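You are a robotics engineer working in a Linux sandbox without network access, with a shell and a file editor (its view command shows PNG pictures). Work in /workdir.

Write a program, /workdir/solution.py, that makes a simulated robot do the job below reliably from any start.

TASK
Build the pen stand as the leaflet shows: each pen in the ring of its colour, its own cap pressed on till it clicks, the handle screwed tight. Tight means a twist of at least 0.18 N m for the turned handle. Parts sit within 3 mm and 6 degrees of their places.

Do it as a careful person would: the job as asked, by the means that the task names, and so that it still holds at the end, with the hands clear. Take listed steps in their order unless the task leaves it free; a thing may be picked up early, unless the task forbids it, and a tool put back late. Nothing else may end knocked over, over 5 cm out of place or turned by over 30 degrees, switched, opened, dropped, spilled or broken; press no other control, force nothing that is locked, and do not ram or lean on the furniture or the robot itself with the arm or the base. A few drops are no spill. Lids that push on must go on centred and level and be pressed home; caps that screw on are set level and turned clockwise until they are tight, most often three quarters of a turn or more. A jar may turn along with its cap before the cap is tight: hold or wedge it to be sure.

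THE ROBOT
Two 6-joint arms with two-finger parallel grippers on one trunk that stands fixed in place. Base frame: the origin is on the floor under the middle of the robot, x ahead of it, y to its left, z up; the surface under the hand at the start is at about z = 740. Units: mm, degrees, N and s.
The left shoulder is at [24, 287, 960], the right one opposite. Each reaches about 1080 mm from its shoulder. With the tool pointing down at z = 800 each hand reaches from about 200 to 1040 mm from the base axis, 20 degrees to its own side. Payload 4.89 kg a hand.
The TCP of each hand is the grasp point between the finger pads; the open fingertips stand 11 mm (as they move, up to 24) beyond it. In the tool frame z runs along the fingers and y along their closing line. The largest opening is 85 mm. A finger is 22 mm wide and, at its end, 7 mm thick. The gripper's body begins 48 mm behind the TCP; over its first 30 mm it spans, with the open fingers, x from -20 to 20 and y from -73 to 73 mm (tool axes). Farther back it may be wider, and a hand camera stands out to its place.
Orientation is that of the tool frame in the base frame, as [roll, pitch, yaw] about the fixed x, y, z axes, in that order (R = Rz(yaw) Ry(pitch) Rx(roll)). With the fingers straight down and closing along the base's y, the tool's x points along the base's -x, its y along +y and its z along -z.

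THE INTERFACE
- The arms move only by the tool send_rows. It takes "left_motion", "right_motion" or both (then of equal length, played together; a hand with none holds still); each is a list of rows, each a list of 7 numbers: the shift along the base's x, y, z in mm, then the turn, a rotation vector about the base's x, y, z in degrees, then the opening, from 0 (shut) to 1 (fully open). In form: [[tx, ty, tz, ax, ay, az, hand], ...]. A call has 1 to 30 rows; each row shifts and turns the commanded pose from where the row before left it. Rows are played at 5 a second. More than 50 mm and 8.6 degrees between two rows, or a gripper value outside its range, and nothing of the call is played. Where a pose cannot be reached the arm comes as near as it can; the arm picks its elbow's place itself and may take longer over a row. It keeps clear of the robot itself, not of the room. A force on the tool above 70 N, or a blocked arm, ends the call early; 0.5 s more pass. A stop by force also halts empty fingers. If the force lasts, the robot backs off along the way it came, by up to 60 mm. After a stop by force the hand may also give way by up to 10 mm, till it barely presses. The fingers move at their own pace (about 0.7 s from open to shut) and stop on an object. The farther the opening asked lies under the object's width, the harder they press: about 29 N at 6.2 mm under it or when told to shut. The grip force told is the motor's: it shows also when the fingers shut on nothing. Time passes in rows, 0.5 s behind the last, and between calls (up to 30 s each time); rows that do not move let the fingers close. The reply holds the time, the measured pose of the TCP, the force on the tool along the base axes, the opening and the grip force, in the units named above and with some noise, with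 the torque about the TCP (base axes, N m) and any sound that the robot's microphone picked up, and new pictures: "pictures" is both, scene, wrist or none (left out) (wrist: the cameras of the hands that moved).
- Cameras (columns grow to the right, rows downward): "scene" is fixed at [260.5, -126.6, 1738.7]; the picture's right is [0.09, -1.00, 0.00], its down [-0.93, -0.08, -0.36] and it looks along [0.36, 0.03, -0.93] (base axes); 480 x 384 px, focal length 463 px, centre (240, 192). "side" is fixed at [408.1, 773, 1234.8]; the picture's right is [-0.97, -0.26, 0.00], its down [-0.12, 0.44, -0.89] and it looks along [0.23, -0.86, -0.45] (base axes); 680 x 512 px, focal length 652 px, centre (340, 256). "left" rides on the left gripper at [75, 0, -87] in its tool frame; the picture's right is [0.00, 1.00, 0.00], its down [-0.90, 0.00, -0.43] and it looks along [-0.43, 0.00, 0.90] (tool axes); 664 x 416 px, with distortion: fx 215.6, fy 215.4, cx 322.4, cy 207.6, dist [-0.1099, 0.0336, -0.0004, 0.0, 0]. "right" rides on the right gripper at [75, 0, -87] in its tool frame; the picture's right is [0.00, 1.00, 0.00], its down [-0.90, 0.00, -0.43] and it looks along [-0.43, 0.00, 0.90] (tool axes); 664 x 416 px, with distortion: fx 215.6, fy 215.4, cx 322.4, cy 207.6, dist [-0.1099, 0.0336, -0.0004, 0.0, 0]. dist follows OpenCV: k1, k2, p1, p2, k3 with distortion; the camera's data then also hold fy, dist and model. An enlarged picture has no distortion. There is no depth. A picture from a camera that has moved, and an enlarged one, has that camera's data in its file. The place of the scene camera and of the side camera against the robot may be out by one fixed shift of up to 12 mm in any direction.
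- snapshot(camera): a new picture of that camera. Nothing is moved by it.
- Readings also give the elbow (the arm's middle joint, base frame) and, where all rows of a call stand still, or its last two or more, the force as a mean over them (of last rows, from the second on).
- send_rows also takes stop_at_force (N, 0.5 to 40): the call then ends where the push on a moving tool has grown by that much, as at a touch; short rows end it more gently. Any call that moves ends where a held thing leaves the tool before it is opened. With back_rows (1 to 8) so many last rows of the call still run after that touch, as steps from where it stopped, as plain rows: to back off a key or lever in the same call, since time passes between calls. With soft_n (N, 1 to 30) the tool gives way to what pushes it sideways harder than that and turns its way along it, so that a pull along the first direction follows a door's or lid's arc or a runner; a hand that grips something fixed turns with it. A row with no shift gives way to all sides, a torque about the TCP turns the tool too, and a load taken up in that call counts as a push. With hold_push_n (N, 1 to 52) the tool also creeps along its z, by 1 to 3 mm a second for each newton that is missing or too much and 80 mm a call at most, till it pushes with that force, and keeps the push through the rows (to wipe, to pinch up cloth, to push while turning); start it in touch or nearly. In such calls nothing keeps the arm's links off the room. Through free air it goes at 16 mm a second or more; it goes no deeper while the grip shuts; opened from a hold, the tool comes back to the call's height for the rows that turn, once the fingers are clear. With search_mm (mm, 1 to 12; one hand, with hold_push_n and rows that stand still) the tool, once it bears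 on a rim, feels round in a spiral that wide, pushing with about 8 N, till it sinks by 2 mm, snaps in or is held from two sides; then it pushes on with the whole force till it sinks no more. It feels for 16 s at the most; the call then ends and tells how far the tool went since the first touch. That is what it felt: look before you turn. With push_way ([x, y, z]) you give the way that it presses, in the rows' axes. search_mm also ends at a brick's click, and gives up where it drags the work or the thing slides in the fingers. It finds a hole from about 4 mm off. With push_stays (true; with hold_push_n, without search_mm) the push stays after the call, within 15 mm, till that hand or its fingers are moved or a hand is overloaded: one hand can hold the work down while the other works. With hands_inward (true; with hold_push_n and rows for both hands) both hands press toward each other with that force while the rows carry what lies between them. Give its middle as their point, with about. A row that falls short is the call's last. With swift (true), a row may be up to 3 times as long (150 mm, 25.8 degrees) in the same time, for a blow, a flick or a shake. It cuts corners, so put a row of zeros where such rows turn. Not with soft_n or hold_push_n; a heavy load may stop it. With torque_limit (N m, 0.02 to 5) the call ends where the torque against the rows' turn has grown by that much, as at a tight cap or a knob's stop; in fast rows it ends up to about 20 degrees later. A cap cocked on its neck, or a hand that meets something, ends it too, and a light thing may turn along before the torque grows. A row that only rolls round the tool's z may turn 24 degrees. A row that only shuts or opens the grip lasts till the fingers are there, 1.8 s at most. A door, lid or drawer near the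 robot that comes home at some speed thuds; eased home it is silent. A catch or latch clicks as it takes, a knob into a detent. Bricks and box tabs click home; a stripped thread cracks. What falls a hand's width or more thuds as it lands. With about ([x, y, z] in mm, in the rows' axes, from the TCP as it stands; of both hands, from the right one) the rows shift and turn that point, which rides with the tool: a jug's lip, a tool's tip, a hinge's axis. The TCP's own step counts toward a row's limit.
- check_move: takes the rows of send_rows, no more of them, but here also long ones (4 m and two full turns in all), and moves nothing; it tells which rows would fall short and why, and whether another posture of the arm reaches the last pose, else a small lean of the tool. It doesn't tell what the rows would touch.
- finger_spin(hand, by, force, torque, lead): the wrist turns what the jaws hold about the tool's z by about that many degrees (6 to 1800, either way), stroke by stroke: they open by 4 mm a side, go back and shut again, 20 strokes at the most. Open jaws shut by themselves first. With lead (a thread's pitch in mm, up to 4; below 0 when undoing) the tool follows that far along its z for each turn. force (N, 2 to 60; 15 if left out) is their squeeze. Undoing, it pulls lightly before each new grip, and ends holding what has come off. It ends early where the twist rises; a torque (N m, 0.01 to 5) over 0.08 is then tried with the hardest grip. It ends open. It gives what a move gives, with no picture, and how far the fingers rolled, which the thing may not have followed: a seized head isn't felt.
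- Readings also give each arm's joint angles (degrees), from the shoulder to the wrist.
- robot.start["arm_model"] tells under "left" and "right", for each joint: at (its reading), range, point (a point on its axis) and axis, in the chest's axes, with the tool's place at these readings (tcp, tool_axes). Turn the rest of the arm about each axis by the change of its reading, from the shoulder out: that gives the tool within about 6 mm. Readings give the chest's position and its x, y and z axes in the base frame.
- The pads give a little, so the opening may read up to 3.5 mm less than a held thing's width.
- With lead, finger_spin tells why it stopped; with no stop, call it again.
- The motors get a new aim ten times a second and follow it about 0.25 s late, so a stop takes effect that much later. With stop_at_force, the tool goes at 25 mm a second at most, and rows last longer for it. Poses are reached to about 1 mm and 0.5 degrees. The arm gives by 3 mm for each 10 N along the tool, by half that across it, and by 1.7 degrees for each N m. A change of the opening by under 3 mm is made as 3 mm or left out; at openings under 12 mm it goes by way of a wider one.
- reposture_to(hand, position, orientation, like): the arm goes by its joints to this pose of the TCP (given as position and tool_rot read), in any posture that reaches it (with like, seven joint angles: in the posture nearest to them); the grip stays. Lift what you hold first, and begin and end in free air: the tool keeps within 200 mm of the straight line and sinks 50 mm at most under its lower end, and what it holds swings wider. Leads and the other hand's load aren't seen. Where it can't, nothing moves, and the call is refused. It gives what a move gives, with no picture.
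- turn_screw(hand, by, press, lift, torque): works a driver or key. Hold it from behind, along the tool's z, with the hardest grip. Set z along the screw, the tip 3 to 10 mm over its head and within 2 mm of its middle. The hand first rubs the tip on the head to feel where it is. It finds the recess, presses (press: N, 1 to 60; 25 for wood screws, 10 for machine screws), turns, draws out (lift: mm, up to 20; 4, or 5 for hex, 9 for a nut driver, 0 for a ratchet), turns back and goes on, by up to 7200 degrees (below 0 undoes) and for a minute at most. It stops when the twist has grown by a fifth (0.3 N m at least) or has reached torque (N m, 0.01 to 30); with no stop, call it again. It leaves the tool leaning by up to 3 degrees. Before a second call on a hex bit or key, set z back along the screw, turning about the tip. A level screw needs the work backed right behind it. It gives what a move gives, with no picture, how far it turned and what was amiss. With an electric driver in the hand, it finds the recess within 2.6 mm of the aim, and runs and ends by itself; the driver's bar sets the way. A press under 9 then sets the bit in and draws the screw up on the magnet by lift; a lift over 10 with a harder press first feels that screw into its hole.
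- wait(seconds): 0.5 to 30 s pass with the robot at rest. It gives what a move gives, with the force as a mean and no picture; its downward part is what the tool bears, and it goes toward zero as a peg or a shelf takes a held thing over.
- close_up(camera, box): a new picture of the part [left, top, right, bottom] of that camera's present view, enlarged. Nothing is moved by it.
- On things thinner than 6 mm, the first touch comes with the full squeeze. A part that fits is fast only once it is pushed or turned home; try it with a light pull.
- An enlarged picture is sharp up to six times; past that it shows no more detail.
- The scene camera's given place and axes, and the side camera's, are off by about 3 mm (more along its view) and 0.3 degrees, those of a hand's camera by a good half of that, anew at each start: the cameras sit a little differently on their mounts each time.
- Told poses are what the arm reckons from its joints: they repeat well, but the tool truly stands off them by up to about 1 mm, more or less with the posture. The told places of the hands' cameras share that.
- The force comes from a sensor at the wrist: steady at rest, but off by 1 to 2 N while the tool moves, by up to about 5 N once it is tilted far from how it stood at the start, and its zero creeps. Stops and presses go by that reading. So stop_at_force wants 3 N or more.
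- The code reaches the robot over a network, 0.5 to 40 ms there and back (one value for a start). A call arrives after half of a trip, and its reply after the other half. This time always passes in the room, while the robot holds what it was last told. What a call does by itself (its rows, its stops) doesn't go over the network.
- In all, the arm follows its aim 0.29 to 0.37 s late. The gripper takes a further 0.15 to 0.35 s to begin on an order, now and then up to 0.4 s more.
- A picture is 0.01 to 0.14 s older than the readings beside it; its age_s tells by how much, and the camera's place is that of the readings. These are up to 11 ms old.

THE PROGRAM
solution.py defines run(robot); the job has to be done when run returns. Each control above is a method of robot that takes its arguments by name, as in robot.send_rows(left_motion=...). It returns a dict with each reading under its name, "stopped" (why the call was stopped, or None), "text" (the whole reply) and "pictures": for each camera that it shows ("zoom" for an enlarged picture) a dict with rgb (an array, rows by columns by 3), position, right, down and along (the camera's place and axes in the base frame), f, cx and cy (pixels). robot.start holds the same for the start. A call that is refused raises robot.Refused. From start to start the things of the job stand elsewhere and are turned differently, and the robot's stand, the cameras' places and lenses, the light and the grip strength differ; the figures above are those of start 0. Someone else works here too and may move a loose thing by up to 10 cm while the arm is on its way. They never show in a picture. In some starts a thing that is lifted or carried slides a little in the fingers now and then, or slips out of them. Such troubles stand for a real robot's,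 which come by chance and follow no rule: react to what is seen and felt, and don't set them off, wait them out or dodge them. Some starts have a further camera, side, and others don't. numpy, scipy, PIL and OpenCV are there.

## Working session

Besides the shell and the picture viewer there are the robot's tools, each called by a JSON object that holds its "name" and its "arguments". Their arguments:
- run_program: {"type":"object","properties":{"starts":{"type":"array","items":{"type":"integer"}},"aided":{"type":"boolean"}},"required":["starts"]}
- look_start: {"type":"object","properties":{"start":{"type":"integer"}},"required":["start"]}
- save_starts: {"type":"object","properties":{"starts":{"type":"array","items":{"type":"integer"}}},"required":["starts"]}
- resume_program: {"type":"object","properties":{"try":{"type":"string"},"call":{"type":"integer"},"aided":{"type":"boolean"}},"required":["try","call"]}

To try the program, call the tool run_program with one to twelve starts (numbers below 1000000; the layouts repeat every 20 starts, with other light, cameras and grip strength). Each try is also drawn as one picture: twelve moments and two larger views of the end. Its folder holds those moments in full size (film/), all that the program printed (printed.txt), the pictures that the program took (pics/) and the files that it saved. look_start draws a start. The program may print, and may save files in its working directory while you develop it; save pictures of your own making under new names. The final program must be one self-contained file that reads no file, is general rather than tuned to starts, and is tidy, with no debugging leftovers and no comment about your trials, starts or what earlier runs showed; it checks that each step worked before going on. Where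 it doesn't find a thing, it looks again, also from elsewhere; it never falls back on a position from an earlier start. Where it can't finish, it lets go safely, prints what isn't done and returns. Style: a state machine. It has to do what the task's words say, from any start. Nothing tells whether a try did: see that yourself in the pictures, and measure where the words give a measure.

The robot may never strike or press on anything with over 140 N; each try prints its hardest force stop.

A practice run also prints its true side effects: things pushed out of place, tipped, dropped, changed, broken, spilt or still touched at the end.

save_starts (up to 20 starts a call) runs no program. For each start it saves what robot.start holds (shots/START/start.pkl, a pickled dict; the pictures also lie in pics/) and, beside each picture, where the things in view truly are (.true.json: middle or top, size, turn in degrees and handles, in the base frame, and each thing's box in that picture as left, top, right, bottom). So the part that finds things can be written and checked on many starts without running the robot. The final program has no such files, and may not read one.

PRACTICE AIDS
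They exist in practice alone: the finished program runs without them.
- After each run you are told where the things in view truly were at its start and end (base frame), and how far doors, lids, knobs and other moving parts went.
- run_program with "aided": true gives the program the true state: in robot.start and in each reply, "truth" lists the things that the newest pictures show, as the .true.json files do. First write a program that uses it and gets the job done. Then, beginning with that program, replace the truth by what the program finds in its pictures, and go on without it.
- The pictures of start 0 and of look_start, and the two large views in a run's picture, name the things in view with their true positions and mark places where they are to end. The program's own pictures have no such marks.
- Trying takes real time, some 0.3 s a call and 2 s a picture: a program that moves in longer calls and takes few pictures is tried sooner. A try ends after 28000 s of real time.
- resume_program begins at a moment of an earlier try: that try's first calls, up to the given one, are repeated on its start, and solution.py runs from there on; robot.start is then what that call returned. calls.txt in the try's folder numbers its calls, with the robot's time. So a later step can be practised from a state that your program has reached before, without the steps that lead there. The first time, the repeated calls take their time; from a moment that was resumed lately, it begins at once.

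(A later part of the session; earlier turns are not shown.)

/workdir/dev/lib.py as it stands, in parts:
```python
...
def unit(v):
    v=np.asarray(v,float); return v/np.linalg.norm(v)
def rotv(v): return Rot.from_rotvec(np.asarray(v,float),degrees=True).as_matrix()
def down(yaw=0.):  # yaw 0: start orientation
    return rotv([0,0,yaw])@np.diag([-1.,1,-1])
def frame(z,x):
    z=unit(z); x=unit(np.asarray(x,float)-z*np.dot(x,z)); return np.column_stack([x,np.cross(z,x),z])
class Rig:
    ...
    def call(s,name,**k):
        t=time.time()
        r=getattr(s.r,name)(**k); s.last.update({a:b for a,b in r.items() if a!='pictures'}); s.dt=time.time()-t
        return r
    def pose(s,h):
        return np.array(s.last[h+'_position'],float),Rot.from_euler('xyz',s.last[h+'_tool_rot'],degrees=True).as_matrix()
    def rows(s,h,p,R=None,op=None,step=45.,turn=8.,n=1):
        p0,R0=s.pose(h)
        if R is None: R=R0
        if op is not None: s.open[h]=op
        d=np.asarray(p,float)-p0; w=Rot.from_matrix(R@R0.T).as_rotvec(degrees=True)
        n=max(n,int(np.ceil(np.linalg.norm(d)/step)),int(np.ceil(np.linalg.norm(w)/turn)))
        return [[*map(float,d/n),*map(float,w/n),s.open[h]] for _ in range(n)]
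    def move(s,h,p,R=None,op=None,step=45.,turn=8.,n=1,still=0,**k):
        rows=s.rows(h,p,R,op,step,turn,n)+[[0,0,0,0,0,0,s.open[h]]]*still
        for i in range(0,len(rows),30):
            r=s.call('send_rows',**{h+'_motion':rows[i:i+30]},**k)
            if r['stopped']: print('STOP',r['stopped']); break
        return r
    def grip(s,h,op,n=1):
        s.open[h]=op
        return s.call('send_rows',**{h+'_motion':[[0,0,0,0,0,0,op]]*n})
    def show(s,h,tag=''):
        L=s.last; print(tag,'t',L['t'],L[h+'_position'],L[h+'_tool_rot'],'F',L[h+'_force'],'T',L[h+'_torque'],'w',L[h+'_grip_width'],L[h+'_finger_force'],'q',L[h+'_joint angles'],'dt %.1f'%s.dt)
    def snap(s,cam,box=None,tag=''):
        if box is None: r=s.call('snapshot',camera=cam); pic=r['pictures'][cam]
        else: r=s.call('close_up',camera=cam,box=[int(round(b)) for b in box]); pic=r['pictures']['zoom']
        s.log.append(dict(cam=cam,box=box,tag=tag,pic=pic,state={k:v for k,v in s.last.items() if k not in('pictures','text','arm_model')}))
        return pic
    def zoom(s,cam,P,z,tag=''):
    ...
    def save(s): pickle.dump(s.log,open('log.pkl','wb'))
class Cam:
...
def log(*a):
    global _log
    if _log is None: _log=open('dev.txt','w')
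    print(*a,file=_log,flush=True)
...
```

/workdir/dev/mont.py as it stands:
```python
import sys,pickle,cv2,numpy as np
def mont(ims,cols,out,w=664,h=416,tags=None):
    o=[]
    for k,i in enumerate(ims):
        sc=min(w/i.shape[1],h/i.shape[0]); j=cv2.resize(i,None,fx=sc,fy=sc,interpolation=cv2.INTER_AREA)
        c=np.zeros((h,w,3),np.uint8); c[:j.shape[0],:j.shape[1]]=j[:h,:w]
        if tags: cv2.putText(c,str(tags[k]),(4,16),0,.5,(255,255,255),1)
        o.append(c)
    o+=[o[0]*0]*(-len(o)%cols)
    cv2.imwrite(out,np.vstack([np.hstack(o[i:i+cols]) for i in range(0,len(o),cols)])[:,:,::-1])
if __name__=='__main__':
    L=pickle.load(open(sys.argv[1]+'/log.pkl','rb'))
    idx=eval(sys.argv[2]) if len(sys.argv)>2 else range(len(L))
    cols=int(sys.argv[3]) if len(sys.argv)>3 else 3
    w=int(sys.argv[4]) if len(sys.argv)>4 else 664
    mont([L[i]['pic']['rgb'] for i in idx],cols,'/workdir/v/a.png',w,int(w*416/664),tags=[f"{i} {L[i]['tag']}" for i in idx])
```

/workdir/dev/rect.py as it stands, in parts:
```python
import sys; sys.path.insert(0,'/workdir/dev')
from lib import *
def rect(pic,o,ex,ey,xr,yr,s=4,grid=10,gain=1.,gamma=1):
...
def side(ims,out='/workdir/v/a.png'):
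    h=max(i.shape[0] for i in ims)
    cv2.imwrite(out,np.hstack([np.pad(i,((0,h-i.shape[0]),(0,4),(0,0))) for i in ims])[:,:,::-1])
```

```bash
cd /workdir; cat > dev/t.py <<'EOF'
from rect import *
L=pickle.load(open('/workdir/runs/006_start0/log.pkl','rb'))
def cam(i,x):
    c=Cam(L[i]['pic']); c.p=c.p+c.R@x[:3]; c.R=c.R@rotv(x[3:]); return c
xl=np.array([-.06,-.4,-4.65,.04,-.11,.1]); xr=np.array([-.17,-4.05,1.04,-.05,.01,.08])
a=rect(cam(7,xl),[649.8,-19.3,820],[1,0,0],[0,1,0],(-75,75),(-75,75),6,10)
for k in range(7):
    t=np.radians(180+k*360/7); cv2.circle(a,(int((75+50*np.cos(t))*6),int((75-50*np.sin(t))*6)),3,(0,0,0),-1)
b=rect(cam(11,xr),[660.5,29,740],[1,0,0],[0,0,1],(-25,20),(70,210),6,5)
c=rect(cam(11,xr),[650,-20,740],[1,0,0],[0,0,1],(-75,30),(20,120),8,5)
side([a,b,c])
EOF
cd dev; python3 t.py
```

```text
(no output)
```

View /workdir/v/a.png

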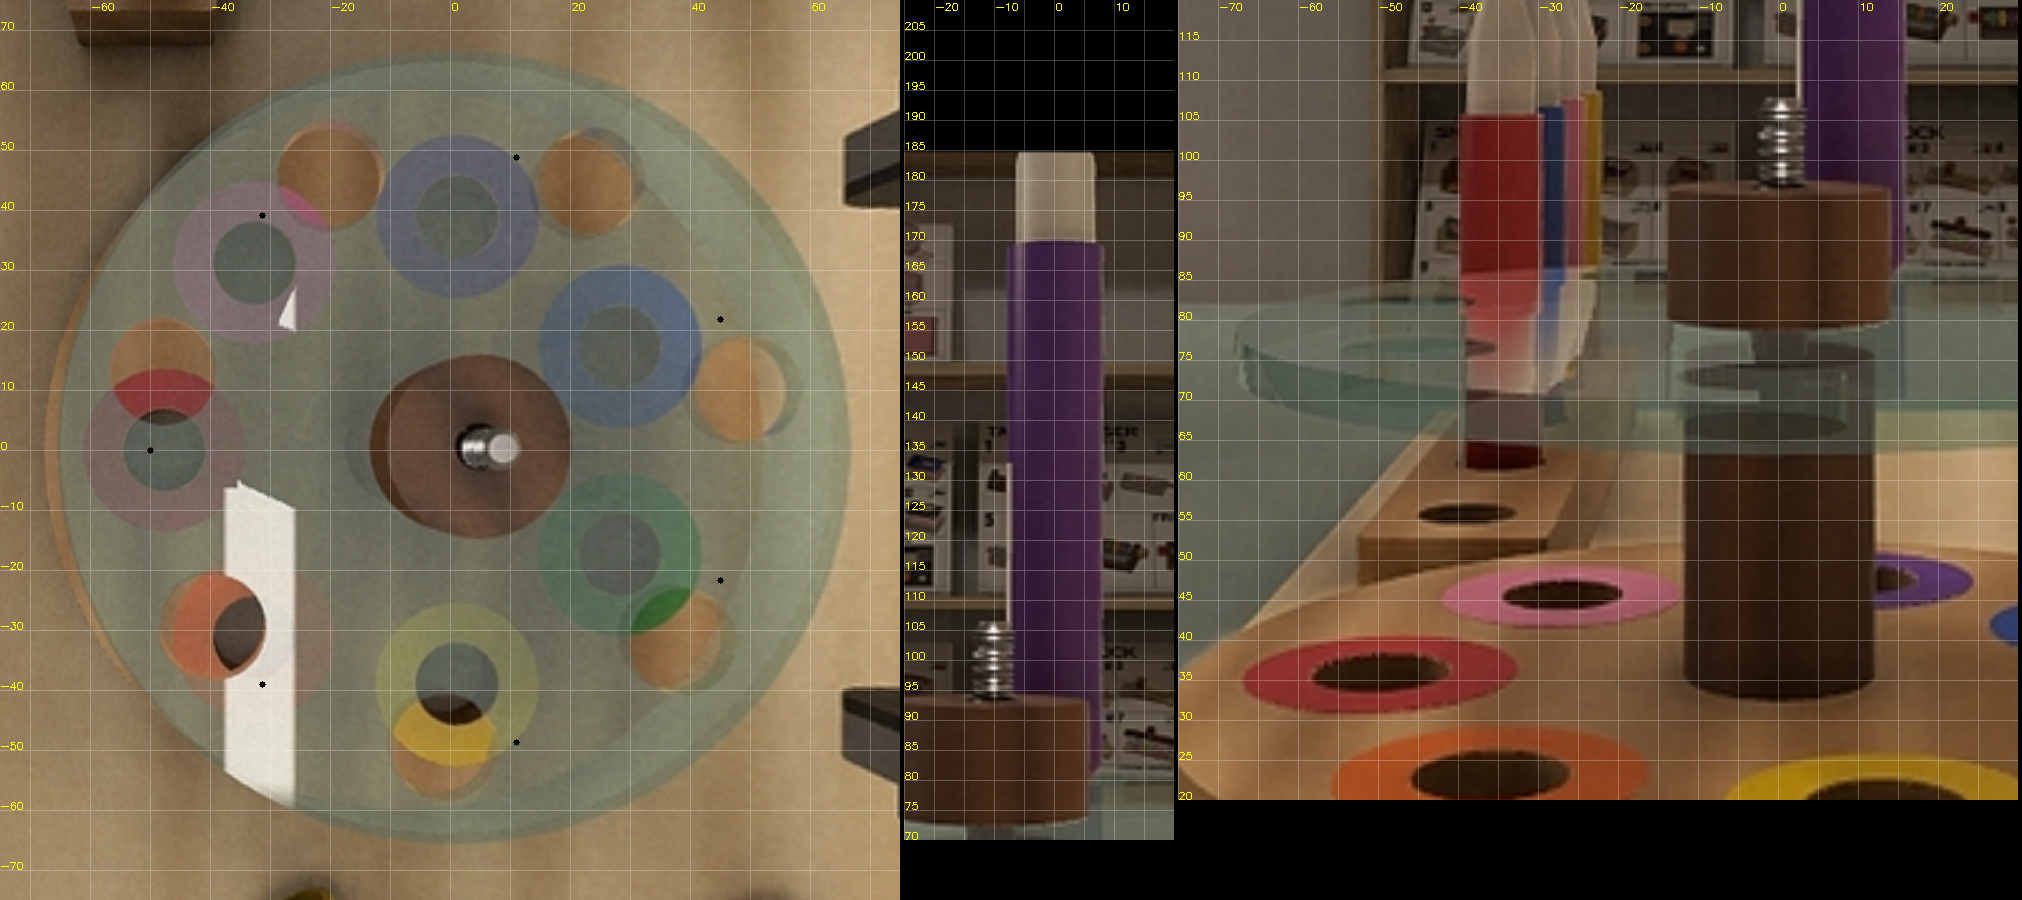

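```bash
cd /workdir; cat >> dev/lib.py <<'EOF'
def _land(s,h,p,R,**k):
    p=np.array(p,float)
    s.move(h,p+R@[0,0,-6],R); return s.move(h,p,R,n=2,**k)
Rig.land=_land
def ring(B,k): 
    a=np.radians(180+k*360/7); return B+50*np.array([np.cos(a),np.sin(a),0])
NAMES='red orange yellow green blue purple pink'.split()
EOF
cat > solution.py <<'EOF'
import sys; sys.path.insert(0,'/workdir/dev')
from lib import *
def run(robot):
    g=Rig(robot); h='left'
    B=np.array([650,-20,775.]); off=np.array([-.2,.6,0])
    g.move('right',[650,-330,1000],down()); 
    g.move('right',[650,-190,850],frame([0,1,-1],[0,-1,-1]))
    def look(tag,P=B+[0,0,60],z=3): g.zoom('right',P,z,tag)
    R=down(0)
    g.move(h,[686,106,920],R,op=.5); g.land(h,off+[686,106,797],R); g.grip(h,0)
    g.move(h,[686,106,910],R); g.move(h,B+off+[0,0,135],R); g.land(h,B+off+[0,0,125],R)
    g.move(h,B+off+[0,0,40],R,stop_at_force=6); g.show(h,'down')
    g.grip(h,.5); g.move(h,B+[0,0,160],R)
    g.move(h,[756,290,935],R,op=.6); g.land(h,off+[756,290,782],R); g.grip(h,0); g.move(h,[756,290,920],R)
    R=down(12.86-4-1.6)
    g.move(h,B+off+[0,0,145],R); g.land(h,B+off+[0,0,110],R)
    g.move(h,B+off+[0,0,60],R,stop_at_force=6); g.show(h,'down')
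    g.grip(h,.6); g.move(h,B+[0,0,160],R); log(g.truth('clear guide disc'))
    g.move(h,B+[35,0,130],down(),still=2); g.zoom(h,B+[0,0,40],2,'disc on')
    T={t['name']:t for t in robot.start['truth']}
    R=down(0)
    for n,e in (('purple',0),('pink',.6),('blue',1.0),('red',1.5),('green',2.5),('orange',0),('yellow',0)):
        P=np.array(T[n+' paint pen']['centre'])+off; P[2]=840
        p,_=g.pose(h); g.move(h,[p[0],p[1],990],R); g.move(h,[P[0],P[1],990],R,op=.33); g.land(h,P,R); g.grip(h,0); g.show(h,'grip '+n)
        g.move(h,P+[0,0,150],R)
        H=ring(B,NAMES.index(n))+off+[e,0,0]
        g.move(h,H+[0,0,215],R); g.land(h,H+[0,0,141],R); g.show(h,'above')
        r=g.move(h,H+[0,0,70],R,stop_at_force=5); g.show(h,'down')
        for k in range(3):
            if g.pose(h)[0][2]<856: break
            g.call('send_rows',left_motion=[[0]*7]*2,hold_push_n=8,search_mm=4); g.show(h,'search')
        look('pen down',H+[0,0,50])
        g.grip(h,.33); g.move(h,H+[0,0,190],R); g.snap('scene'); log(g.truth(n+' paint pen'),g.truth('clear guide disc'))
    g.save()
EOF
```

```text
(no output)
```

{"name": "run_program", "arguments": {"starts": [0], "aided": true}}

```text
start 0: the program ran to its end; ended at 209 s after 126 calls; force stops 0; side effects: none; picture: runs/008_start0/film.png
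truly, at the start (base frame, mm): wooden sleeve middle [686.0, 106.0, 771.0], turned 100.0 degrees; clear guide disc middle [756.0, 290.0, 761.0], turned 4.0 degrees; red paint pen middle [595.0, 139.0, 812.0], turned -90.0 degrees; orange paint pen middle [775.0, 115.0, 812.0], turned -90.0 degrees; yellow paint pen middle [595.0, 280.0, 812.0], turned -90.0 degrees; green paint pen middle [720.0, 115.0, 812.0], turned -90.0 degrees; blue paint pen middle [595.0, 186.0, 812.0], turned -90.0 degrees; purple paint pen middle [595.0, 92.0, 812.0], turned -90.0 degrees; pink paint pen middle [595.0, 233.0, 812.0], turned -90.0 degrees; red pen cap middle [741.0, -145.0, 759.0], turned 22.0 degrees; orange pen cap middle [487.0, -151.0, 748.0], turned 157.0 degrees; yellow pen cap middle [638.0, -141.0, 759.0], turned 27.0 degrees; green pen cap middle [587.0, -398.0, 748.0], turned -38.0 degrees; blue pen cap middle [636.0, -301.0, 759.0], turned -117.0 degrees; purple pen cap middle [688.0, -295.0, 759.0], turned -103.0 degrees; pink pen cap middle [775.0, -326.0, 759.0], turned -38.0 degrees
truly, at the end (base frame, mm): wooden sleeve middle [650.0, -21.0, 795.0], turned 107.0 degrees; clear guide disc middle [650.0, -20.0, 825.0], turned 14.0 degrees; red paint pen middle [600.0, -22.0, 824.0], turned -78.0 degrees; orange paint pen middle [619.0, -60.0, 824.0], turned -90.0 degrees; yellow paint pen middle [661.0, -69.0, 824.0], turned -90.0 degrees; green paint pen middle [696.0, -42.0, 824.0], turned -90.0 degrees; blue paint pen middle [694.0, 1.0, 824.0], turned -90.0 degrees; purple paint pen middle [660.0, 28.0, 824.0], turned -81.0 degrees; pink paint pen middle [618.0, 17.0, 824.0], turned -83.0 degrees; red pen cap middle [741.0, -145.0, 759.0], turned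 22.0 degrees; orange pen cap middle [487.0, -151.0, 748.0], turned 157.0 degrees; yellow pen cap middle [638.0, -141.0, 759.0], turned 27.0 degrees; green pen cap middle [587.0, -398.0, 748.0], turned -38.0 degrees; blue pen cap middle [636.0, -301.0, 759.0], turned -117.0 degrees; purple pen cap middle [688.0, -295.0, 759.0], turned -103.0 degrees; pink pen cap middle [775.0, -326.0, 759.0], turned -38.0 degrees
STOP stopped in row 2 (left hand): the force on the tool changed by as much as was asked; the commanded pose now lies on the row's line, as far along as the tool got
STOP stopped in row 2 (left hand): the force on the tool changed by as much as was asked; the commanded pose now lies on the row's line, as far along as the tool got
STOP stopped in row 1 (left hand): the force on the tool changed by as much as was asked; the commanded pose now lies on the row's line, as far along as the tool got
STOP stopped in row 2 (left hand): the force on the tool changed by as much as was asked; the commanded pose now lies on the row's line, as far along as the tool got
STOP stopped in row 2 (left hand): the force on the tool changed by as much as was asked; the commanded pose now lies on the row's line, as far along as the tool got
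STOP stopped in row 2 (left hand): the force on the tool changed by as much as was asked; the commanded pose now lies on the row's line, as far along as the tool got
STOP stopped in row 2 (left hand): the force on the tool changed by as much as was asked; the commanded pose now lies on the row's line, as far along as the tool got
STOP stopped in row 2 (left hand): the force on the tool changed by as much as was asked; the commanded pose now lies on the row's line, as far along as the tool got
STOP stopped in row 2 (left hand): the force on the tool changed by as much as was asked; the commanded pose now lies on the row's line, as far along as the tool got
```

```bash
cd /workdir; sed 's/stopped in row . (left hand): the force on the tool changed.*/STOPF/; s/.size.: \[[^]]*\],//g' runs/008_start0/dev.txt | cut -c1-400; tail -2 runs/008_start0/calls.txt
```

```text
down l t 19.4 [649.5, -19.1, 821.0] [-179.8, 0.2, 180.0] F [0.4, -0.3, 1.6] T [-0.05, 0.02, 0.01] w 22.9 28.9 q7 26.1 dt 3.2 STOPF
down l t 37.2 [649.9, -19.3, 845.8] [179.9, 0.1, -172.7] F [0.2, 0.4, 1.7] T [-0.06, 0.0, -0.02] w 26.8 28.8 q7 33.5 dt 1.6 STOPF
{'name': 'clear guide disc', 'centre': [650.0, -19.0, 825.0],  'yaw': 10.0, 'tilt': 0, 'foot_top_z': [815.0, 836.0]}
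grip purple l t 48.0 [595.1, 92.3, 839.9] [179.9, 0.1, -179.7] F [-0.4, 0.1, 0.6] T [-0.01, -0.05, 0.0] w 16.1 29.0 q7 19.4 dt 0.9
above l t 52.9 [660.7, 28.8, 915.7] [179.9, 0.1, -179.8] F [0.1, 0.6, 0.2] T [-0.07, 0.03, 0.0] w 16.1 28.9 q7 22.6 dt 0.4
down l t 54.4 [660.8, 28.4, 905.0] [179.9, 0.1, -179.8] F [0.3, 0.5, 0.1] T [-0.05, 0.05, -0.01] w 16.1 29.1 q7 22.6 dt 0.8 STOPF
search l t 74.8 [662.2, 26.4, 850.3] [179.9, 0.4, 178.8] F [0.0, 1.8, 8.5] T [0.13, -0.07, 0.01] w 15.6 28.8 q7 21.4 dt 18.9 the left tool went since the first touch: [1.0, -2.9, -1.5]
{'name': 'purple paint pen', 'centre': [661.0, 27.0, 824.0],  'yaw': -81.0, 'tilt': 1, 'foot_top_z': [763.0, 886.0]} {'name': 'clear guide disc', 'centre': [650.0, -22.0, 825.0],  'yaw': 12.0, 'tilt': 0, 'foot_top_z': [815.0, 836.0]}
grip pink l t 84.6 [595.1, 233.5, 839.9] [-179.7, 0.1, -179.7] F [0.0, 0.3, 0.5] T [-0.04, 0.0, -0.02] w 16.1 28.6 q7 5.8 dt 1.3
above l t 90.0 [619.6, 20.0, 915.8] [179.9, 0.0, -179.7] F [-0.2, 0.1, 0.7] T [-0.03, -0.01, 0.0] w 16.1 28.9 q7 24.7 dt 0.5
down l t 93.6 [618.7, 18.5, 852.1] [-179.7, 0.3, -180.0] F [-0.5, -0.5, 1.8] T [-0.07, 0.02, 0.0] w 16.1 29.2 q7 24.4 dt 2.1 STOPF
{'name': 'pink paint pen', 'centre': [618.0, 18.0, 824.0],  'yaw': -90.0, 'tilt': 0, 'foot_top_z': [763.0, 885.0]} {'name': 'clear guide disc', 'centre': [649.0, -21.0, 825.0],  'yaw': 12.0, 'tilt': 0, 'foot_top_z': [815.0, 836.0]}
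grip blue l t 102.6 [595.7, 186.5, 840.1] [180.0, 0.1, 179.9] F [0.0, 0.5, 0.7] T [-0.06, 0.01, 0.0] w 16.1 28.6 q7 10.3 dt 0.9
above l t 108.1 [695.8, 2.5, 915.1] [179.9, -0.4, -179.6] F [-0.1, 0.4, 0.5] T [-0.07, -0.01, -0.01] w 16.1 28.9 q7 23.5 dt 0.4
down l t 111.6 [695.5, 2.3, 852.2] [179.9, 0.1, 179.8] F [-0.3, 0.3, 1.2] T [-0.05, -0.02, 0.0] w 16.1 28.5 q7 23.1 dt 2.5 STOPF
{'name': 'blue paint pen', 'centre': [695.0, 2.0, 824.0],  'yaw': -90.0, 'tilt': 0, 'foot_top_z': [763.0, 885.0]} {'name': 'clear guide disc', 'centre': [649.0, -21.0, 825.0],  'yaw': 13.0, 'tilt': 0, 'foot_top_z': [815.0, 836.0]}
grip red l t 122.3 [594.7, 139.9, 840.4] [-179.7, 0.5, -179.6] F [-0.2, 0.2, 1.0] T [-0.05, -0.03, -0.01] w 16.1 29.4 q7 15.1 dt 1.5
above l t 127.5 [601.2, -20.4, 915.7] [180.0, 0.2, 179.9] F [-0.3, 0.7, 0.3] T [-0.11, -0.07, -0.01] w 16.1 29.0 q7 28.0 dt 0.4
down l t 130.6 [601.0, -20.4, 862.6] [180.0, -0.2, -179.8] F [-0.7, -0.3, 0.9] T [-0.19, -0.01, 0.0] w 16.1 28.6 q7 28.3 dt 2.3 STOPF
search l t 148.9 [598.7, -22.4, 850.8] [-179.9, 0.0, 179.9] F [0.3, -1.3, 7.3] T [-0.15, -0.14, 0.01] w 15.6 28.8 q7 28.2 dt 19.9 the left tool went since the first touch: [-1.8, -2.4, -1.7]
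{'name': 'red paint pen', 'centre': [600.0, -22.0, 824.0],  'yaw': -78.0, 'tilt': 0, 'foot_top_z': [763.0, 885.0]} {'name': 'clear guide disc', 'centre': [649.0, -21.0, 825.0],  'yaw': 15.0, 'tilt': 0, 'foot_top_z': [815.0, 836.0]}
grip green l t 158.5 [719.6, 115.0, 840.0] [179.8, 0.1, -179.8] F [-0.4, 0.3, 0.7] T [-0.03, -0.07, 0.0] w 16.1 28.8 q7 14.5 dt 0.7
above l t 163.6 [697.6, -40.4, 916.4] [-179.9, 0.1, 179.9] F [-0.1, 0.2, 0.5] T [-0.03, -0.02, 0.01] w 16.1 28.8 q7 25.9 dt 0.4
down l t 167.2 [696.9, -41.4, 852.2] [-179.9, -0.1, 179.9] F [-0.8, 0.1, 1.1] T [-0.03, -0.02, -0.02] w 16.1 28.8 q7 26.0 dt 2.4 STOPF
{'name': 'green paint pen', 'centre': [696.0, -42.0, 824.0],  'yaw': -90.0, 'tilt': 0, 'foot_top_z': [763.0, 886.0]} {'name': 'clear guide disc', 'centre': [650.0, -21.0, 825.0],  'yaw': 15.0, 'tilt': 0, 'foot_top_z': [815.0, 836.0]}
grip orange l t 176.4 [774.8, 116.0, 839.9] [-179.8, 0.1, -179.8] F [-0.3, 0.4, 1.1] T [-0.05, -0.07, 0.0] w 16.1 29.1 q7 13.3 dt 0.8
above l t 181.9 [619.3, -58.8, 915.1] [-180.0, 0.3, -179.8] F [-0.5, 0.7, 0.4] T [-0.11, -0.09, -0.01] w 16.1 28.7 q7 30.3 dt 0.4
down l t 185.5 [619.2, -58.6, 851.8] [-179.5, 0.1, -179.9] F [-0.2, -1.9, 1.5] T [-0.22, -0.06, 0.0] w 16.1 28.8 q7 30.0 dt 2.9 STOPF
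{'name': 'orange paint pen', 'centre': [619.0, -60.0, 824.0],  'yaw': -90.0, 'tilt': 0, 'foot_top_z': [763.0, 885.0]} {'name': 'clear guide disc', 'centre': [650.0, -20.0, 825.0],  'yaw': 13.0, 'tilt': 0, 'foot_top_z': [815.0, 836.0]}
grip yellow l t 195.2 [595.2, 280.4, 839.8] [-179.7, -0.1, -179.9] F [-0.5, 0.4, 1.0] T [-0.06, -0.09, 0.0] w 16.1 29.1 q7 0.5 dt 0.8
above l t 203.0 [660.5, -67.9, 915.9] [179.9, 0.1, -179.9] F [-0.6, 0.5, 0.4] T [-0.08, -0.07, -0.02] w 16.1 28.8 q7 29.3 dt 0.4
down l t 206.6 [660.7, -68.6, 851.7] [-179.5, 0.1, -179.9] F [-0.3, -0.2, 1.6] T [-0.09, -0.13, 0.01] w 16.1 28.4 q7 29.2 dt 2.0 STOPF
{'name': 'yellow paint pen', 'centre': [661.0, -69.0, 824.0],  'yaw': -90.0, 'tilt': 0, 'foot_top_z': [763.0, 885.0]} {'name': 'clear guide disc', 'centre': [650.0, -20.0, 825.0],  'yaw': 14.0, 'tilt': 0, 'foot_top_z': [815.0, 836.0]}
125 209.2 s send_rows
126 209.3 s snapshot
```

```bash
cd /workdir; cat >> dev/lib.py <<'EOF'
def _both(s,a,b,**k):
    ra=s.rows('left',*a); rb=s.rows('right',*b); n=max(len(ra),len(rb))
    ra=s.rows('left',*a,n=n); rb=s.rows('right',*b,n=n)
    for i in range(0,n,30): r=s.call('send_rows',left_motion=ra[i:i+30],right_motion=rb[i:i+30],**k)
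    return r
Rig.both=_both
EOF
cat > solution.py <<'EOF'
import sys,pickle; sys.path.insert(0,'/workdir/dev')
from lib import *
def run(robot):
    log(list(robot.start))
    st=pickle.load(open('/workdir/shots/0/start.pkl','rb')); robot.start['pictures']=st['pictures']
    g=Rig(robot); g.open['left']=.33
    B=np.array([650,-20,775.]); off=np.array([-.2,.6,0])
    g.both(([500,200,1000],down()),([650,-250,950],down()))
    def handover(P,az,grip_off,tipz,opa,opb,bdepth,tag):
        # P centre of thing, az mouth direction
        a=np.array([np.cos(np.radians(az)),np.sin(np.radians(az)),0]); R=frame([0,0,-1],a)
        G=np.array(P)+a*grip_off; G[2]=tipz+24.4
        g.move('right',[G[0],G[1],950],R,op=opa); g.land('right',G,R); g.grip('right',0); g.show('right','grip '+tag)
        loc=R.T@(np.array(P)-G)
        g.move('right',[G[0],G[1],930],R); g.zoom('right',g.pose('right')[0]+R@loc,3,'held A')
        RA=frame([0,1,-1],[0,-1,-1]); C=np.array([430,-20,860.]); a=RA[:,0]; RB=frame(a,[-1,0,0])
        PB=C-a*bdepth
        g.both((PB-a*70,RB,opb),(C-RA@loc,RA)); g.land('right',C-RA@loc,RA); g.show('right','A at handover')
        g.zoom('left',C,4,'B before')
        g.land('left',PB,RB); g.zoom('left',C,4,'B around'); g.zoom('right',C,3,'A sees B')
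        g.grip('left',0); g.show('left','B grip'); g.show('right','B grip')
        g.grip('right',opa); g.show('left','A open')
        g.move('right',g.pose('right')[0]-RA[:,2]*60,RA); g.zoom('right',C,4,'A sees held'); g.zoom('left',C,4,'B held')
    handover([741,-145,759.7],112,11,752.5,.4,.4,26.9,'red')
    H=ring(B,0)+off; R=down(0)
    # cap mouth is 47.4 below tcp; seated mouth at 763+88
    g.both((H+[0,0,175],R),([650,-190,880],frame([0,1,-1],[0,-1,-1]))); g.land('left',H+[0,0,165],R)
    g.zoom('right',H+[0,0,110],4,'cap above')
    g.move('left',H+[0,0,120],R,stop_at_force=4); g.show('left','touch'); g.zoom('right',H+[0,0,110],4,'touch')
    for f in (10,20,30):
        p,_=g.pose('left'); g.call('send_rows',left_motion=[[0]*7]*6,hold_push_n=f); g.show('left','push %d'%f)
    g.zoom('right',H+[0,0,110],4,'pushed')
    g.grip('left',.36); g.move('left',H+[0,0,200],R); g.snap('scene'); log(g.truth('red pen cap'),g.truth('red paint pen'))
    g.zoom('right',H+[0,0,110],4,'released')
    g.both(([500,200,1000],down()),([650,-250,950],down()))
    # handle: centre of the shaft
    ex=unit([.97,.27,0]); ey=unit([-.27,.97,0]); P=np.array([700,-215,764.])+7*ex-6.5*ey
    handover(P,15.5+1.3,0,753.5,.42,.6,59-22+23,'handle')
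    g.both((B+off+[0,0,230],R),([650,-190,880],frame([0,1,-1],[0,-1,-1]))); g.land('left',B+off+[0,0,205],R)
    g.zoom('right',B+[0,0,90],4,'handle above')
    g.move('left',B+off+[0,0,170],R,stop_at_force=5); g.show('left','touch'); g.zoom('right',B+[0,0,90],4,'touch')
    g.save()
EOF
```

```text
(no output)
```

{"name": "resume_program", "arguments": {"try": "008_start0", "call": 126, "aided": true}}

```text
start 0: the program ran to its end; ended at 279 s after 60 calls; force stops 0; side effects: none; picture: runs/009_start0/film.png
truly, at the start (base frame, mm): wooden sleeve middle [686.0, 106.0, 771.0], turned 100.0 degrees; clear guide disc middle [756.0, 290.0, 761.0], turned 4.0 degrees; red paint pen middle [595.0, 139.0, 812.0], turned -90.0 degrees; orange paint pen middle [775.0, 115.0, 812.0], turned -90.0 degrees; yellow paint pen middle [595.0, 280.0, 812.0], turned -90.0 degrees; green paint pen middle [720.0, 115.0, 812.0], turned -90.0 degrees; blue paint pen middle [595.0, 186.0, 812.0], turned -90.0 degrees; purple paint pen middle [595.0, 92.0, 812.0], turned -90.0 degrees; pink paint pen middle [595.0, 233.0, 812.0], turned -90.0 degrees; red pen cap middle [741.0, -145.0, 759.0], turned 22.0 degrees; orange pen cap middle [487.0, -151.0, 748.0], turned 157.0 degrees; yellow pen cap middle [638.0, -141.0, 759.0], turned 27.0 degrees; green pen cap middle [587.0, -398.0, 748.0], turned -38.0 degrees; blue pen cap middle [636.0, -301.0, 759.0], turned -117.0 degrees; purple pen cap middle [688.0, -295.0, 759.0], turned -103.0 degrees; pink pen cap middle [775.0, -326.0, 759.0], turned -38.0 degrees
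truly, at the end (base frame, mm): wooden sleeve middle [650.0, -21.0, 795.0], turned 107.0 degrees; clear guide disc middle [650.0, -20.0, 825.0], turned 14.0 degrees; red paint pen middle [600.0, -21.0, 824.0], turned -77.0 degrees; orange paint pen middle [619.0, -60.0, 824.0], turned -90.0 degrees; yellow paint pen middle [661.0, -69.0, 824.0], turned -90.0 degrees; green paint pen middle [696.0, -42.0, 824.0], turned -90.0 degrees; blue paint pen middle [694.0, 1.0, 824.0], turned -90.0 degrees; purple paint pen middle [660.0, 28.0, 824.0], turned -81.0 degrees; pink paint pen middle [618.0, 17.0, 824.0], turned -83.0 degrees; red pen cap middle [600.0, -21.0, 872.0], turned 180.0 degrees; orange pen cap middle [487.0, -151.0, 748.0], turned 157.0 degrees; yellow pen cap middle [638.0, -141.0, 759.0], turned 27.0 degrees; green pen cap middle [587.0, -398.0, 748.0], turned -38.0 degrees; blue pen cap middle [636.0, -301.0, 759.0], turned -117.0 degrees; purple pen cap middle [688.0, -295.0, 759.0], turned -103.0 degrees; pink pen cap middle [775.0, -326.0, 759.0], turned -38.0 degrees
STOP stopped in row 1 (left hand): the force on the tool changed by as much as was asked; the commanded pose now lies on the row's line, as far along as the tool got
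```

```bash
cd /workdir; d=$(ls -d runs/* | tail -1); echo $d; sed 's/stopped in row . (left hand): the force on the tool changed.*/STOPF/; s/.size.: \[[^]]*\],//g' $d/dev.txt | cut -c1-400; tail -2 $d/calls.txt; python3 dev/mont.py $d "[0,1,2,3,4,5,6,7,8,10,11,13,14,15,17,18]" 4 500
```

```text
runs/009_start0
['stopped', 'text', 't', 'left_position', 'left_tool_rot', 'left_force', 'left_torque', 'left_grip_width', 'left_finger_force', 'left_joint angles', 'left_elbow', 'right_position', 'right_tool_rot', 'right_force', 'right_torque', 'right_grip_width', 'right_finger_force', 'right_joint angles', 'right_elbow', 'chest position', 'chest axes', 'taken', 'truth', 'pictures', 'arm_model']
grip red r t 219.0 [736.2, -134.2, 776.7] [179.9, 0.0, 111.7] F [-0.2, 0.3, 0.4] T [-0.04, -0.04, 0.01] w 17.7 29.1 q7 80.7 dt 0.6
A at handover r t 227.2 [430.4, -39.5, 864.9] [179.9, 45.0, -89.9] F [-0.7, -1.4, 2.0] T [-0.06, -0.03, -0.05] w 17.7 28.6 q7 -74.8 dt 0.4
B grip l t 231.2 [430.8, -0.5, 879.6] [-135.4, 0.0, -179.9] F [-0.3, -1.3, 0.7] T [0.17, -0.02, -0.05] w 17.2 28.7 q7 22.9 dt 0.6
B grip r t 231.2 [430.5, -39.6, 864.9] [179.8, 45.0, -89.9] F [-0.3, -1.0, 2.3] T [-0.08, -0.04, 0.0] w 17.7 28.7 q7 -74.9 dt 0.6
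A open l t 232.7 [430.8, -0.5, 879.6] [-135.4, 0.0, -179.9] F [-0.2, -0.8, 0.4] T [0.1, -0.03, -0.01] w 17.2 28.9 q7 22.9 dt 0.6
touch l t 240.5 [600.5, -19.8, 899.7] [-180.0, 0.3, 179.8] F [-0.5, 0.5, 2.1] T [-0.09, -0.04, -0.01] w 17.2 28.8 q7 27.9 dt 1.8 STOPF
push 10 l t 242.4 [601.0, -19.9, 899.3] [-179.9, 0.4, 179.8] F [-0.8, 0.6, 9.2] T [-0.11, -0.02, -0.02] w 17.2 29.1 q7 27.8 dt 1.9
push 20 l t 244.3 [600.8, -20.3, 898.0] [-179.7, 0.6, 179.8] F [-0.9, -0.1, 19.1] T [-0.1, -0.02, -0.03] w 16.9 28.9 q7 27.8 dt 1.9 heard: snap
push 30 l t 246.2 [601.7, -20.2, 890.5] [-179.6, 1.0, 179.8] F [0.1, 0.1, 23.8] T [-0.14, -0.14, -0.01] w 16.9 28.7 q7 27.8 dt 2.0
{'name': 'red pen cap', 'centre': [600.0, -21.0, 872.0],  'yaw': 180.0, 'tilt': 0, 'foot_top_z': [851.0, 892.0]} {'name': 'red paint pen', 'centre': [600.0, -21.0, 824.0],  'yaw': -77.0, 'tilt': 0, 'foot_top_z': [763.0, 885.0]}
grip handle r t 261.8 [708.4, -219.2, 777.7] [-179.8, -0.2, 17.0] F [-0.5, 1.0, 0.4] T [0.0, -0.08, 0.06] w 15.6 29.0 q7 168.7 dt 0.7
A at handover r t 266.2 [687.9, -209.0, 925.8] [-176.7, 2.3, 10.6] F [0.6, 0.0, 0.0] T [-0.02, 0.1, 0.0] w 15.1 29.1 q7 175.2 dt 0.4 right hand out of reach, approached as far as the arm can: row 1 (row 1: joint 6 at its end (1 is at the shoulder); short by 22.0 mm and 7.0 degrees)
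B grip l t 270.8 [429.8, 22.2, 902.1] [-134.8, 0.1, -179.7] F [-0.1, 0.1, 0.4] T [0.02, 0.01, -0.03] w 0.0 21.9 q7 19.1 dt 0.5
B grip r t 270.8 [687.7, -208.8, 925.6] [-176.7, 2.3, 10.6] F [-0.1, 0.4, 0.1] T [-0.08, -0.01, 0.02] w 15.1 28.9 q7 175.2 dt 0.5
A open l t 272.1 [429.8, 22.2, 902.1] [-134.8, 0.1, -179.7] F [-0.1, 0.1, 0.5] T [0.03, 0.03, -0.03] w 0.0 22.2 q7 19.1 dt 0.4 heard: thud
touch l t 279.1 [650.0, -19.3, 944.6] [180.0, 0.0, -179.9] F [-0.3, 0.6, 0.9] T [-0.09, -0.05, 0.0] w 0.0 21.9 q7 26.3 dt 0.6
185 279.1 s send_rows
186 279.2 s close_up
```

View /workdir/v/a.png

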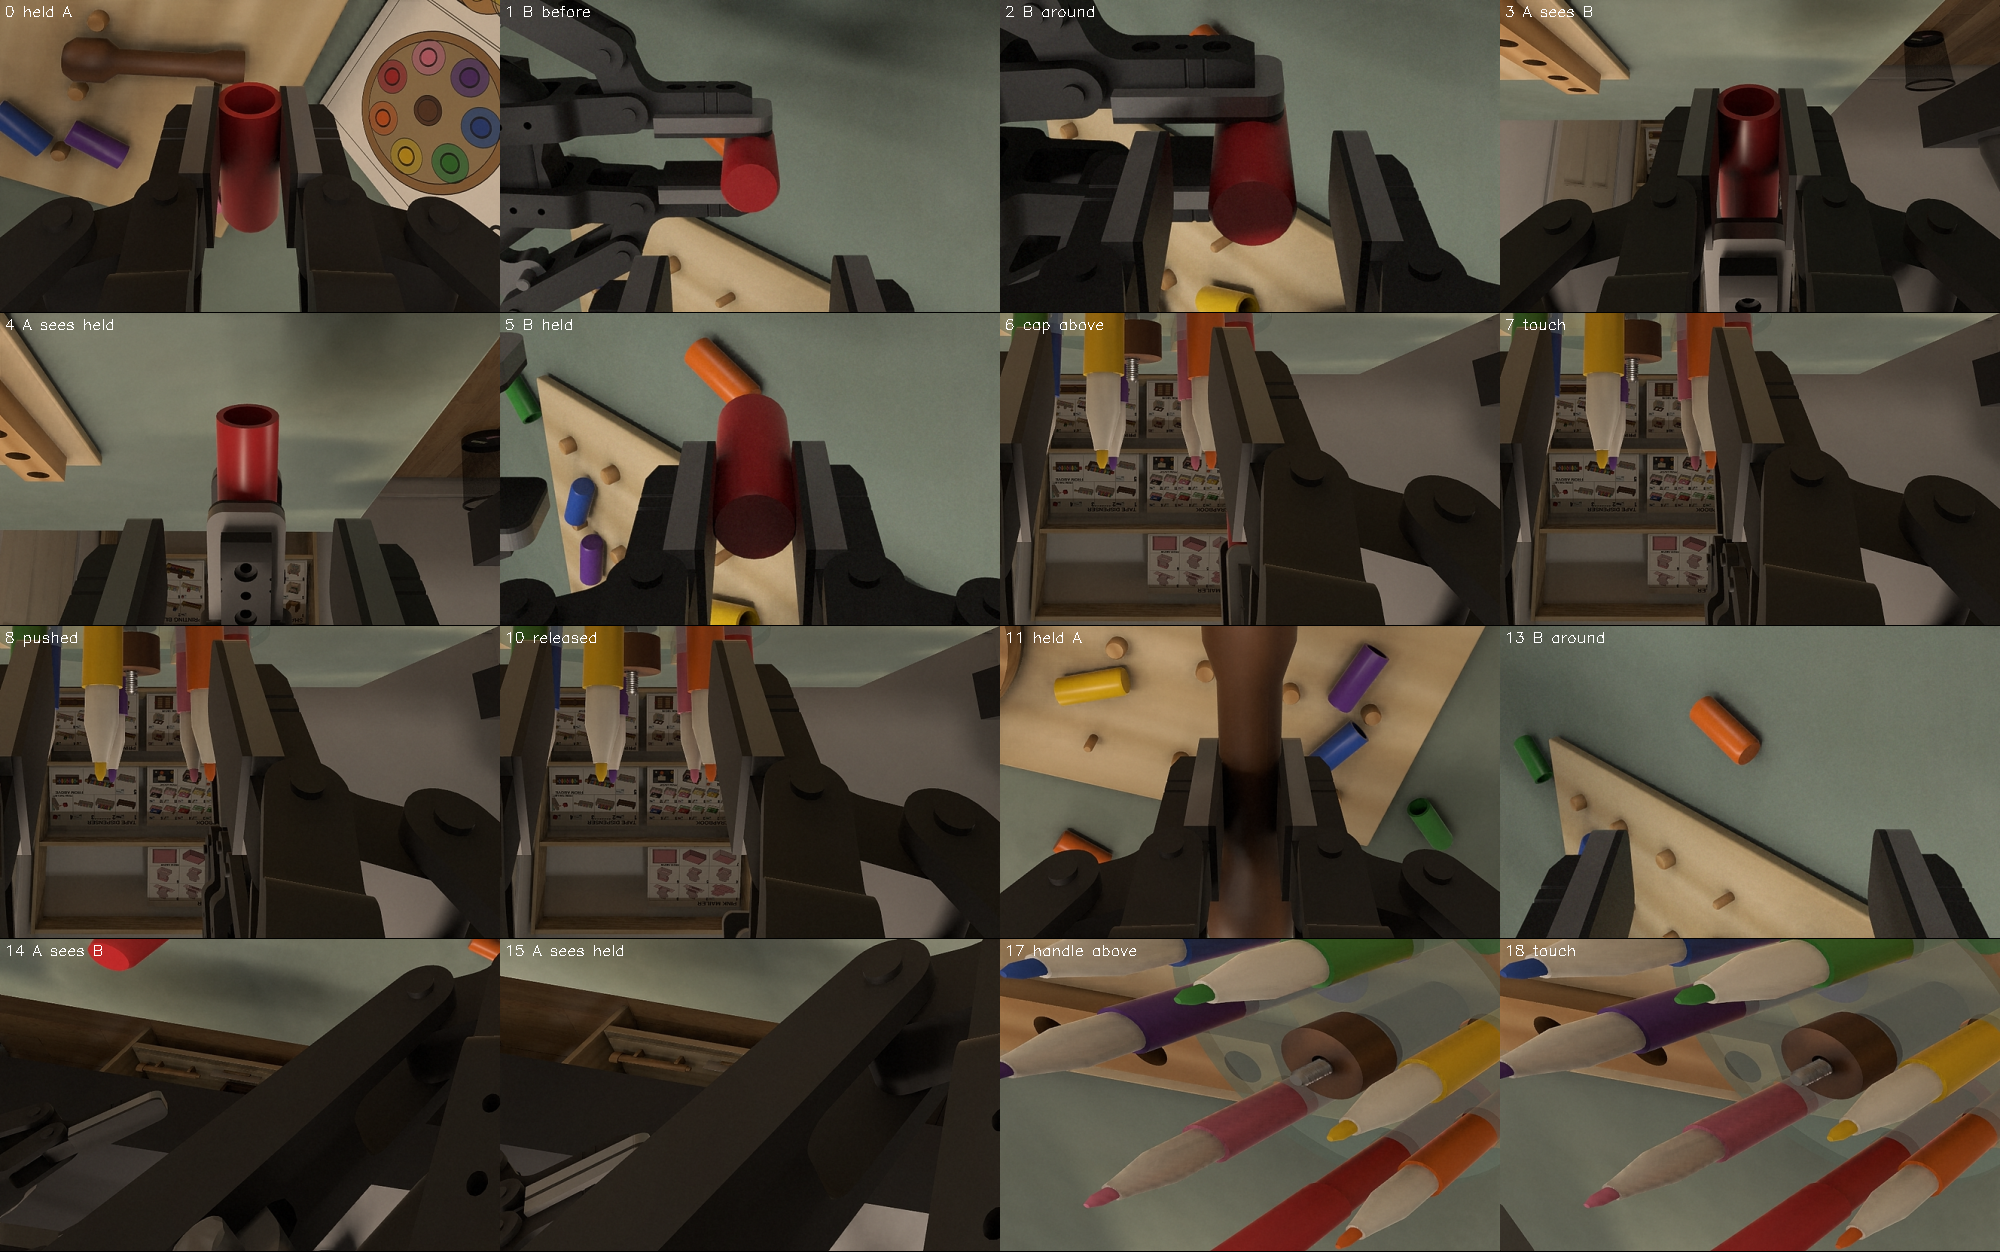

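```bash
cd /workdir; cat >> dev/lib.py <<'EOF'

def swing_twist(R):
    z=R[:,2]; ax=np.cross([0,0,-1.],z); s=np.linalg.norm(ax)
    sw=ax/s*np.degrees(np.arctan2(s,-z[2])) if s>1e-9 else np.zeros(3)
    x=rotv(-sw)@R[:,0]
    return sw,np.degrees(np.arctan2(-x[1],-x[0]))
def _rows(s,h,p,R=None,op=None,step=45.,turn=8.,n=1):
    p0,R0=s.pose(h)
    if R is None: R=R0
    if op is not None: s.open[h]=op
    d=np.asarray(p,float)-p0
    s0,y0=swing_twist(R0); s1,y1=swing_twist(R)
    q=s.last[h+'_joint angles']; sg=1 if h=='left' else -1
    dy=(y1-y0+180)%360-180
    if q[6]+sg*dy>180: dy-=360*sg
    if q[6]+sg*dy<-180: dy+=360*sg
    n=max(n,int(np.ceil(np.linalg.norm(d)/step)),int(np.ceil((np.linalg.norm(s1-s0)+abs(dy))/turn)))
    Rs=[rotv(s0+(s1-s0)*t)@down(y0+dy*t) for t in np.linspace(0,1,n+1)]
    return [[*map(float,d/n),*map(float,Rot.from_matrix(b@a.T).as_rotvec(degrees=True)),s.open[h]] for a,b in zip(Rs,Rs[1:])]
Rig.rows=_rows
EOF
grep -n "" runs/009_start0/calls.txt | sed -n '150,166p' | tr '\n' ';'
python3 - <<'EOF'
s=open('/workdir/solution.py').read()
a=s.index("    handover([741"); b=s.index("    # handle: centre")
s=s[:a]+s[b:]
s=s.replace("    g.save()","""    log('CALL',getattr(robot,'_n',None))
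    r=g.call('send_rows',left_motion=[[0]*7]*4,hold_push_n=8); g.show('left','push'); g.zoom('right',B+[0,0,90],4,'push')
    g.save()""").replace("([650,-190,880],frame([0,1,-1],[0,-1,-1]))","([650,-190,850],frame([0,1,-1],[0,-1,-1]),1)")
open('/workdir/solution.py','w').write(s)
EOF
```

```text
150:150 237.8 s close_up;151:151 240.5 s send_rows;152:152 240.5 s close_up;153:153 242.4 s send_rows;154:154 244.3 s send_rows;155:155 246.2 s send_rows;156:156 246.2 s close_up;157:157 248.6 s send_rows;158:158 249.7 s send_rows;159:159 249.7 s snapshot;160:160 249.7 s close_up;161:161 253.1 s send_rows;162:162 257.9 s send_rows;163:163 259.4 s send_rows;164:164 260.5 s send_rows;165:165 261.8 s send_rows;166:166 263.3 s send_rows;
```

{"name": "resume_program", "arguments": {"try": "008_start0", "call": 126}}

```text
start 0: the program crashed; ended at 241 s after 21 calls; force stops 0; side effects: pen handle is still touched; picture: runs/010_start0/film.png
truly, at the start (base frame, mm): wooden sleeve middle [686.0, 106.0, 771.0], turned 100.0 degrees; clear guide disc middle [756.0, 290.0, 761.0], turned 4.0 degrees; red paint pen middle [595.0, 139.0, 812.0], turned -90.0 degrees; orange paint pen middle [775.0, 115.0, 812.0], turned -90.0 degrees; yellow paint pen middle [595.0, 280.0, 812.0], turned -90.0 degrees; green paint pen middle [720.0, 115.0, 812.0], turned -90.0 degrees; blue paint pen middle [595.0, 186.0, 812.0], turned -90.0 degrees; purple paint pen middle [595.0, 92.0, 812.0], turned -90.0 degrees; pink paint pen middle [595.0, 233.0, 812.0], turned -90.0 degrees; red pen cap middle [741.0, -145.0, 759.0], turned 22.0 degrees; orange pen cap middle [487.0, -151.0, 748.0], turned 157.0 degrees; yellow pen cap middle [638.0, -141.0, 759.0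], turned 27.0 degrees; green pen cap middle [587.0, -398.0, 748.0], turned -38.0 degrees; blue pen cap middle [636.0, -301.0, 759.0], turned -117.0 degrees; purple pen cap middle [688.0, -295.0, 759.0], turned -103.0 degrees; pink pen cap middle [775.0, -326.0, 759.0], turned -38.0 degrees
truly, at the end (base frame, mm): wooden sleeve middle [650.0, -21.0, 795.0], turned 107.0 degrees; clear guide disc middle [650.0, -20.0, 825.0], turned 14.0 degrees; red paint pen middle [600.0, -22.0, 824.0], turned -78.0 degrees; orange paint pen middle [619.0, -60.0, 824.0], turned -90.0 degrees; yellow paint pen middle [661.0, -69.0, 824.0], turned -90.0 degrees; green paint pen middle [696.0, -42.0, 824.0], turned -90.0 degrees; blue paint pen middle [694.0, 1.0, 824.0], turned -90.0 degrees; purple paint pen middle [660.0, 28.0, 824.0], turned -81.0 degrees; pink paint pen middle [618.0, 17.0, 824.0], turned -83.0 degrees; red pen cap middle [741.0, -145.0, 759.0], turned 22.0 degrees; orange pen cap middle [487.0, -151.0, 748.0], turned 157.0 degrees; yellow pen cap middle [638.0, -141.0, 759.0], turned 27.0 degrees; green pen cap middle [587.0, -398.0, 748.0], turned -38.0 degrees; blue pen cap middle [636.0, -301.0, 759.0], turned -117.0 degrees; purple pen cap middle [688.0, -295.0, 759.0], turned -103.0 degrees; pink pen cap middle [775.0, -326.0, 759.0], turned -38.0 degrees
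Traceback (most recent call last):
  File "solution.py", line 27, in run
    g.both((B+off+[0,0,230],R),([650,-190,850],frame([0,1,-1],[0,-1,-1]),1)); g.land('left',B+off+[0,0,205],R)
                            ^
NameError: name 'R' is not defined
```

```bash
cd /workdir; cat > dev/last.sh <<'EOF'
d=$(ls -d /workdir/runs/* | tail -1); echo $d; sed 's/stopped in row [0-9]* (\(left\|right\) hand): the force on the tool changed.*got/STOPF/; s/.size.: \[[^]]*\],//g' $d/dev.txt | cut -c1-500; tail -1 $d/calls.txt
EOF
bash dev/last.sh; d=$(ls -d runs/* | tail -1); python3 dev/mont.py $d "range(1,9)" 4 500
```

```text
/workdir/runs/010_start0
['stopped', 'text', 't', 'left_position', 'left_tool_rot', 'left_force', 'left_torque', 'left_grip_width', 'left_finger_force', 'left_joint angles', 'left_elbow', 'right_position', 'right_tool_rot', 'right_force', 'right_torque', 'right_grip_width', 'right_finger_force', 'right_joint angles', 'right_elbow', 'chest position', 'chest axes', 'taken', 'pictures', 'arm_model']
grip handle r t 222.2 [708.2, -219.1, 777.6] [-179.9, -0.2, 16.8] F [0.1, 1.1, 0.5] T [-0.03, -0.02, 0.05] w 15.6 28.9 q7 169.0 dt 0.7
A at handover r t 234.7 [430.2, -29.9, 870.5] [-179.8, 45.0, -89.9] F [-0.8, -0.9, 2.0] T [-0.14, -0.06, -0.06] w 15.1 28.5 q7 -72.6 dt 0.4
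B grip l t 238.8 [430.0, 22.2, 903.3] [-134.9, 0.3, 179.8] F [0.2, -1.2, 1.7] T [0.09, -0.01, -0.07] w 27.3 29.0 q7 18.5 dt 0.5
B grip r t 238.8 [430.2, -29.5, 870.0] [-179.9, 44.9, -90.0] F [-0.9, -0.6, 0.4] T [-0.16, -0.04, -0.03] w 15.1 28.4 q7 -72.5 dt 0.5
A open l t 240.2 [429.9, 22.2, 902.9] [-135.0, 0.3, 179.8] F [0.2, -0.6, 0.4] T [0.12, 0.02, -0.06] w 27.3 29.1 q7 18.5 dt 0.5
147 241.4 s close_upTraceback (most recent call last):
  File "/workdir/dev/mont.py", line 12, in <module>
    L=pickle.load(open(sys.argv[1]+'/log.pkl','rb'))
                  ~~~~^^^^^^^^^^^^^^^^^^^^^^^^^^^^^
FileNotFoundError: [Errno 2] No such file or directory: 'runs/010_start0/log.pkl'
```

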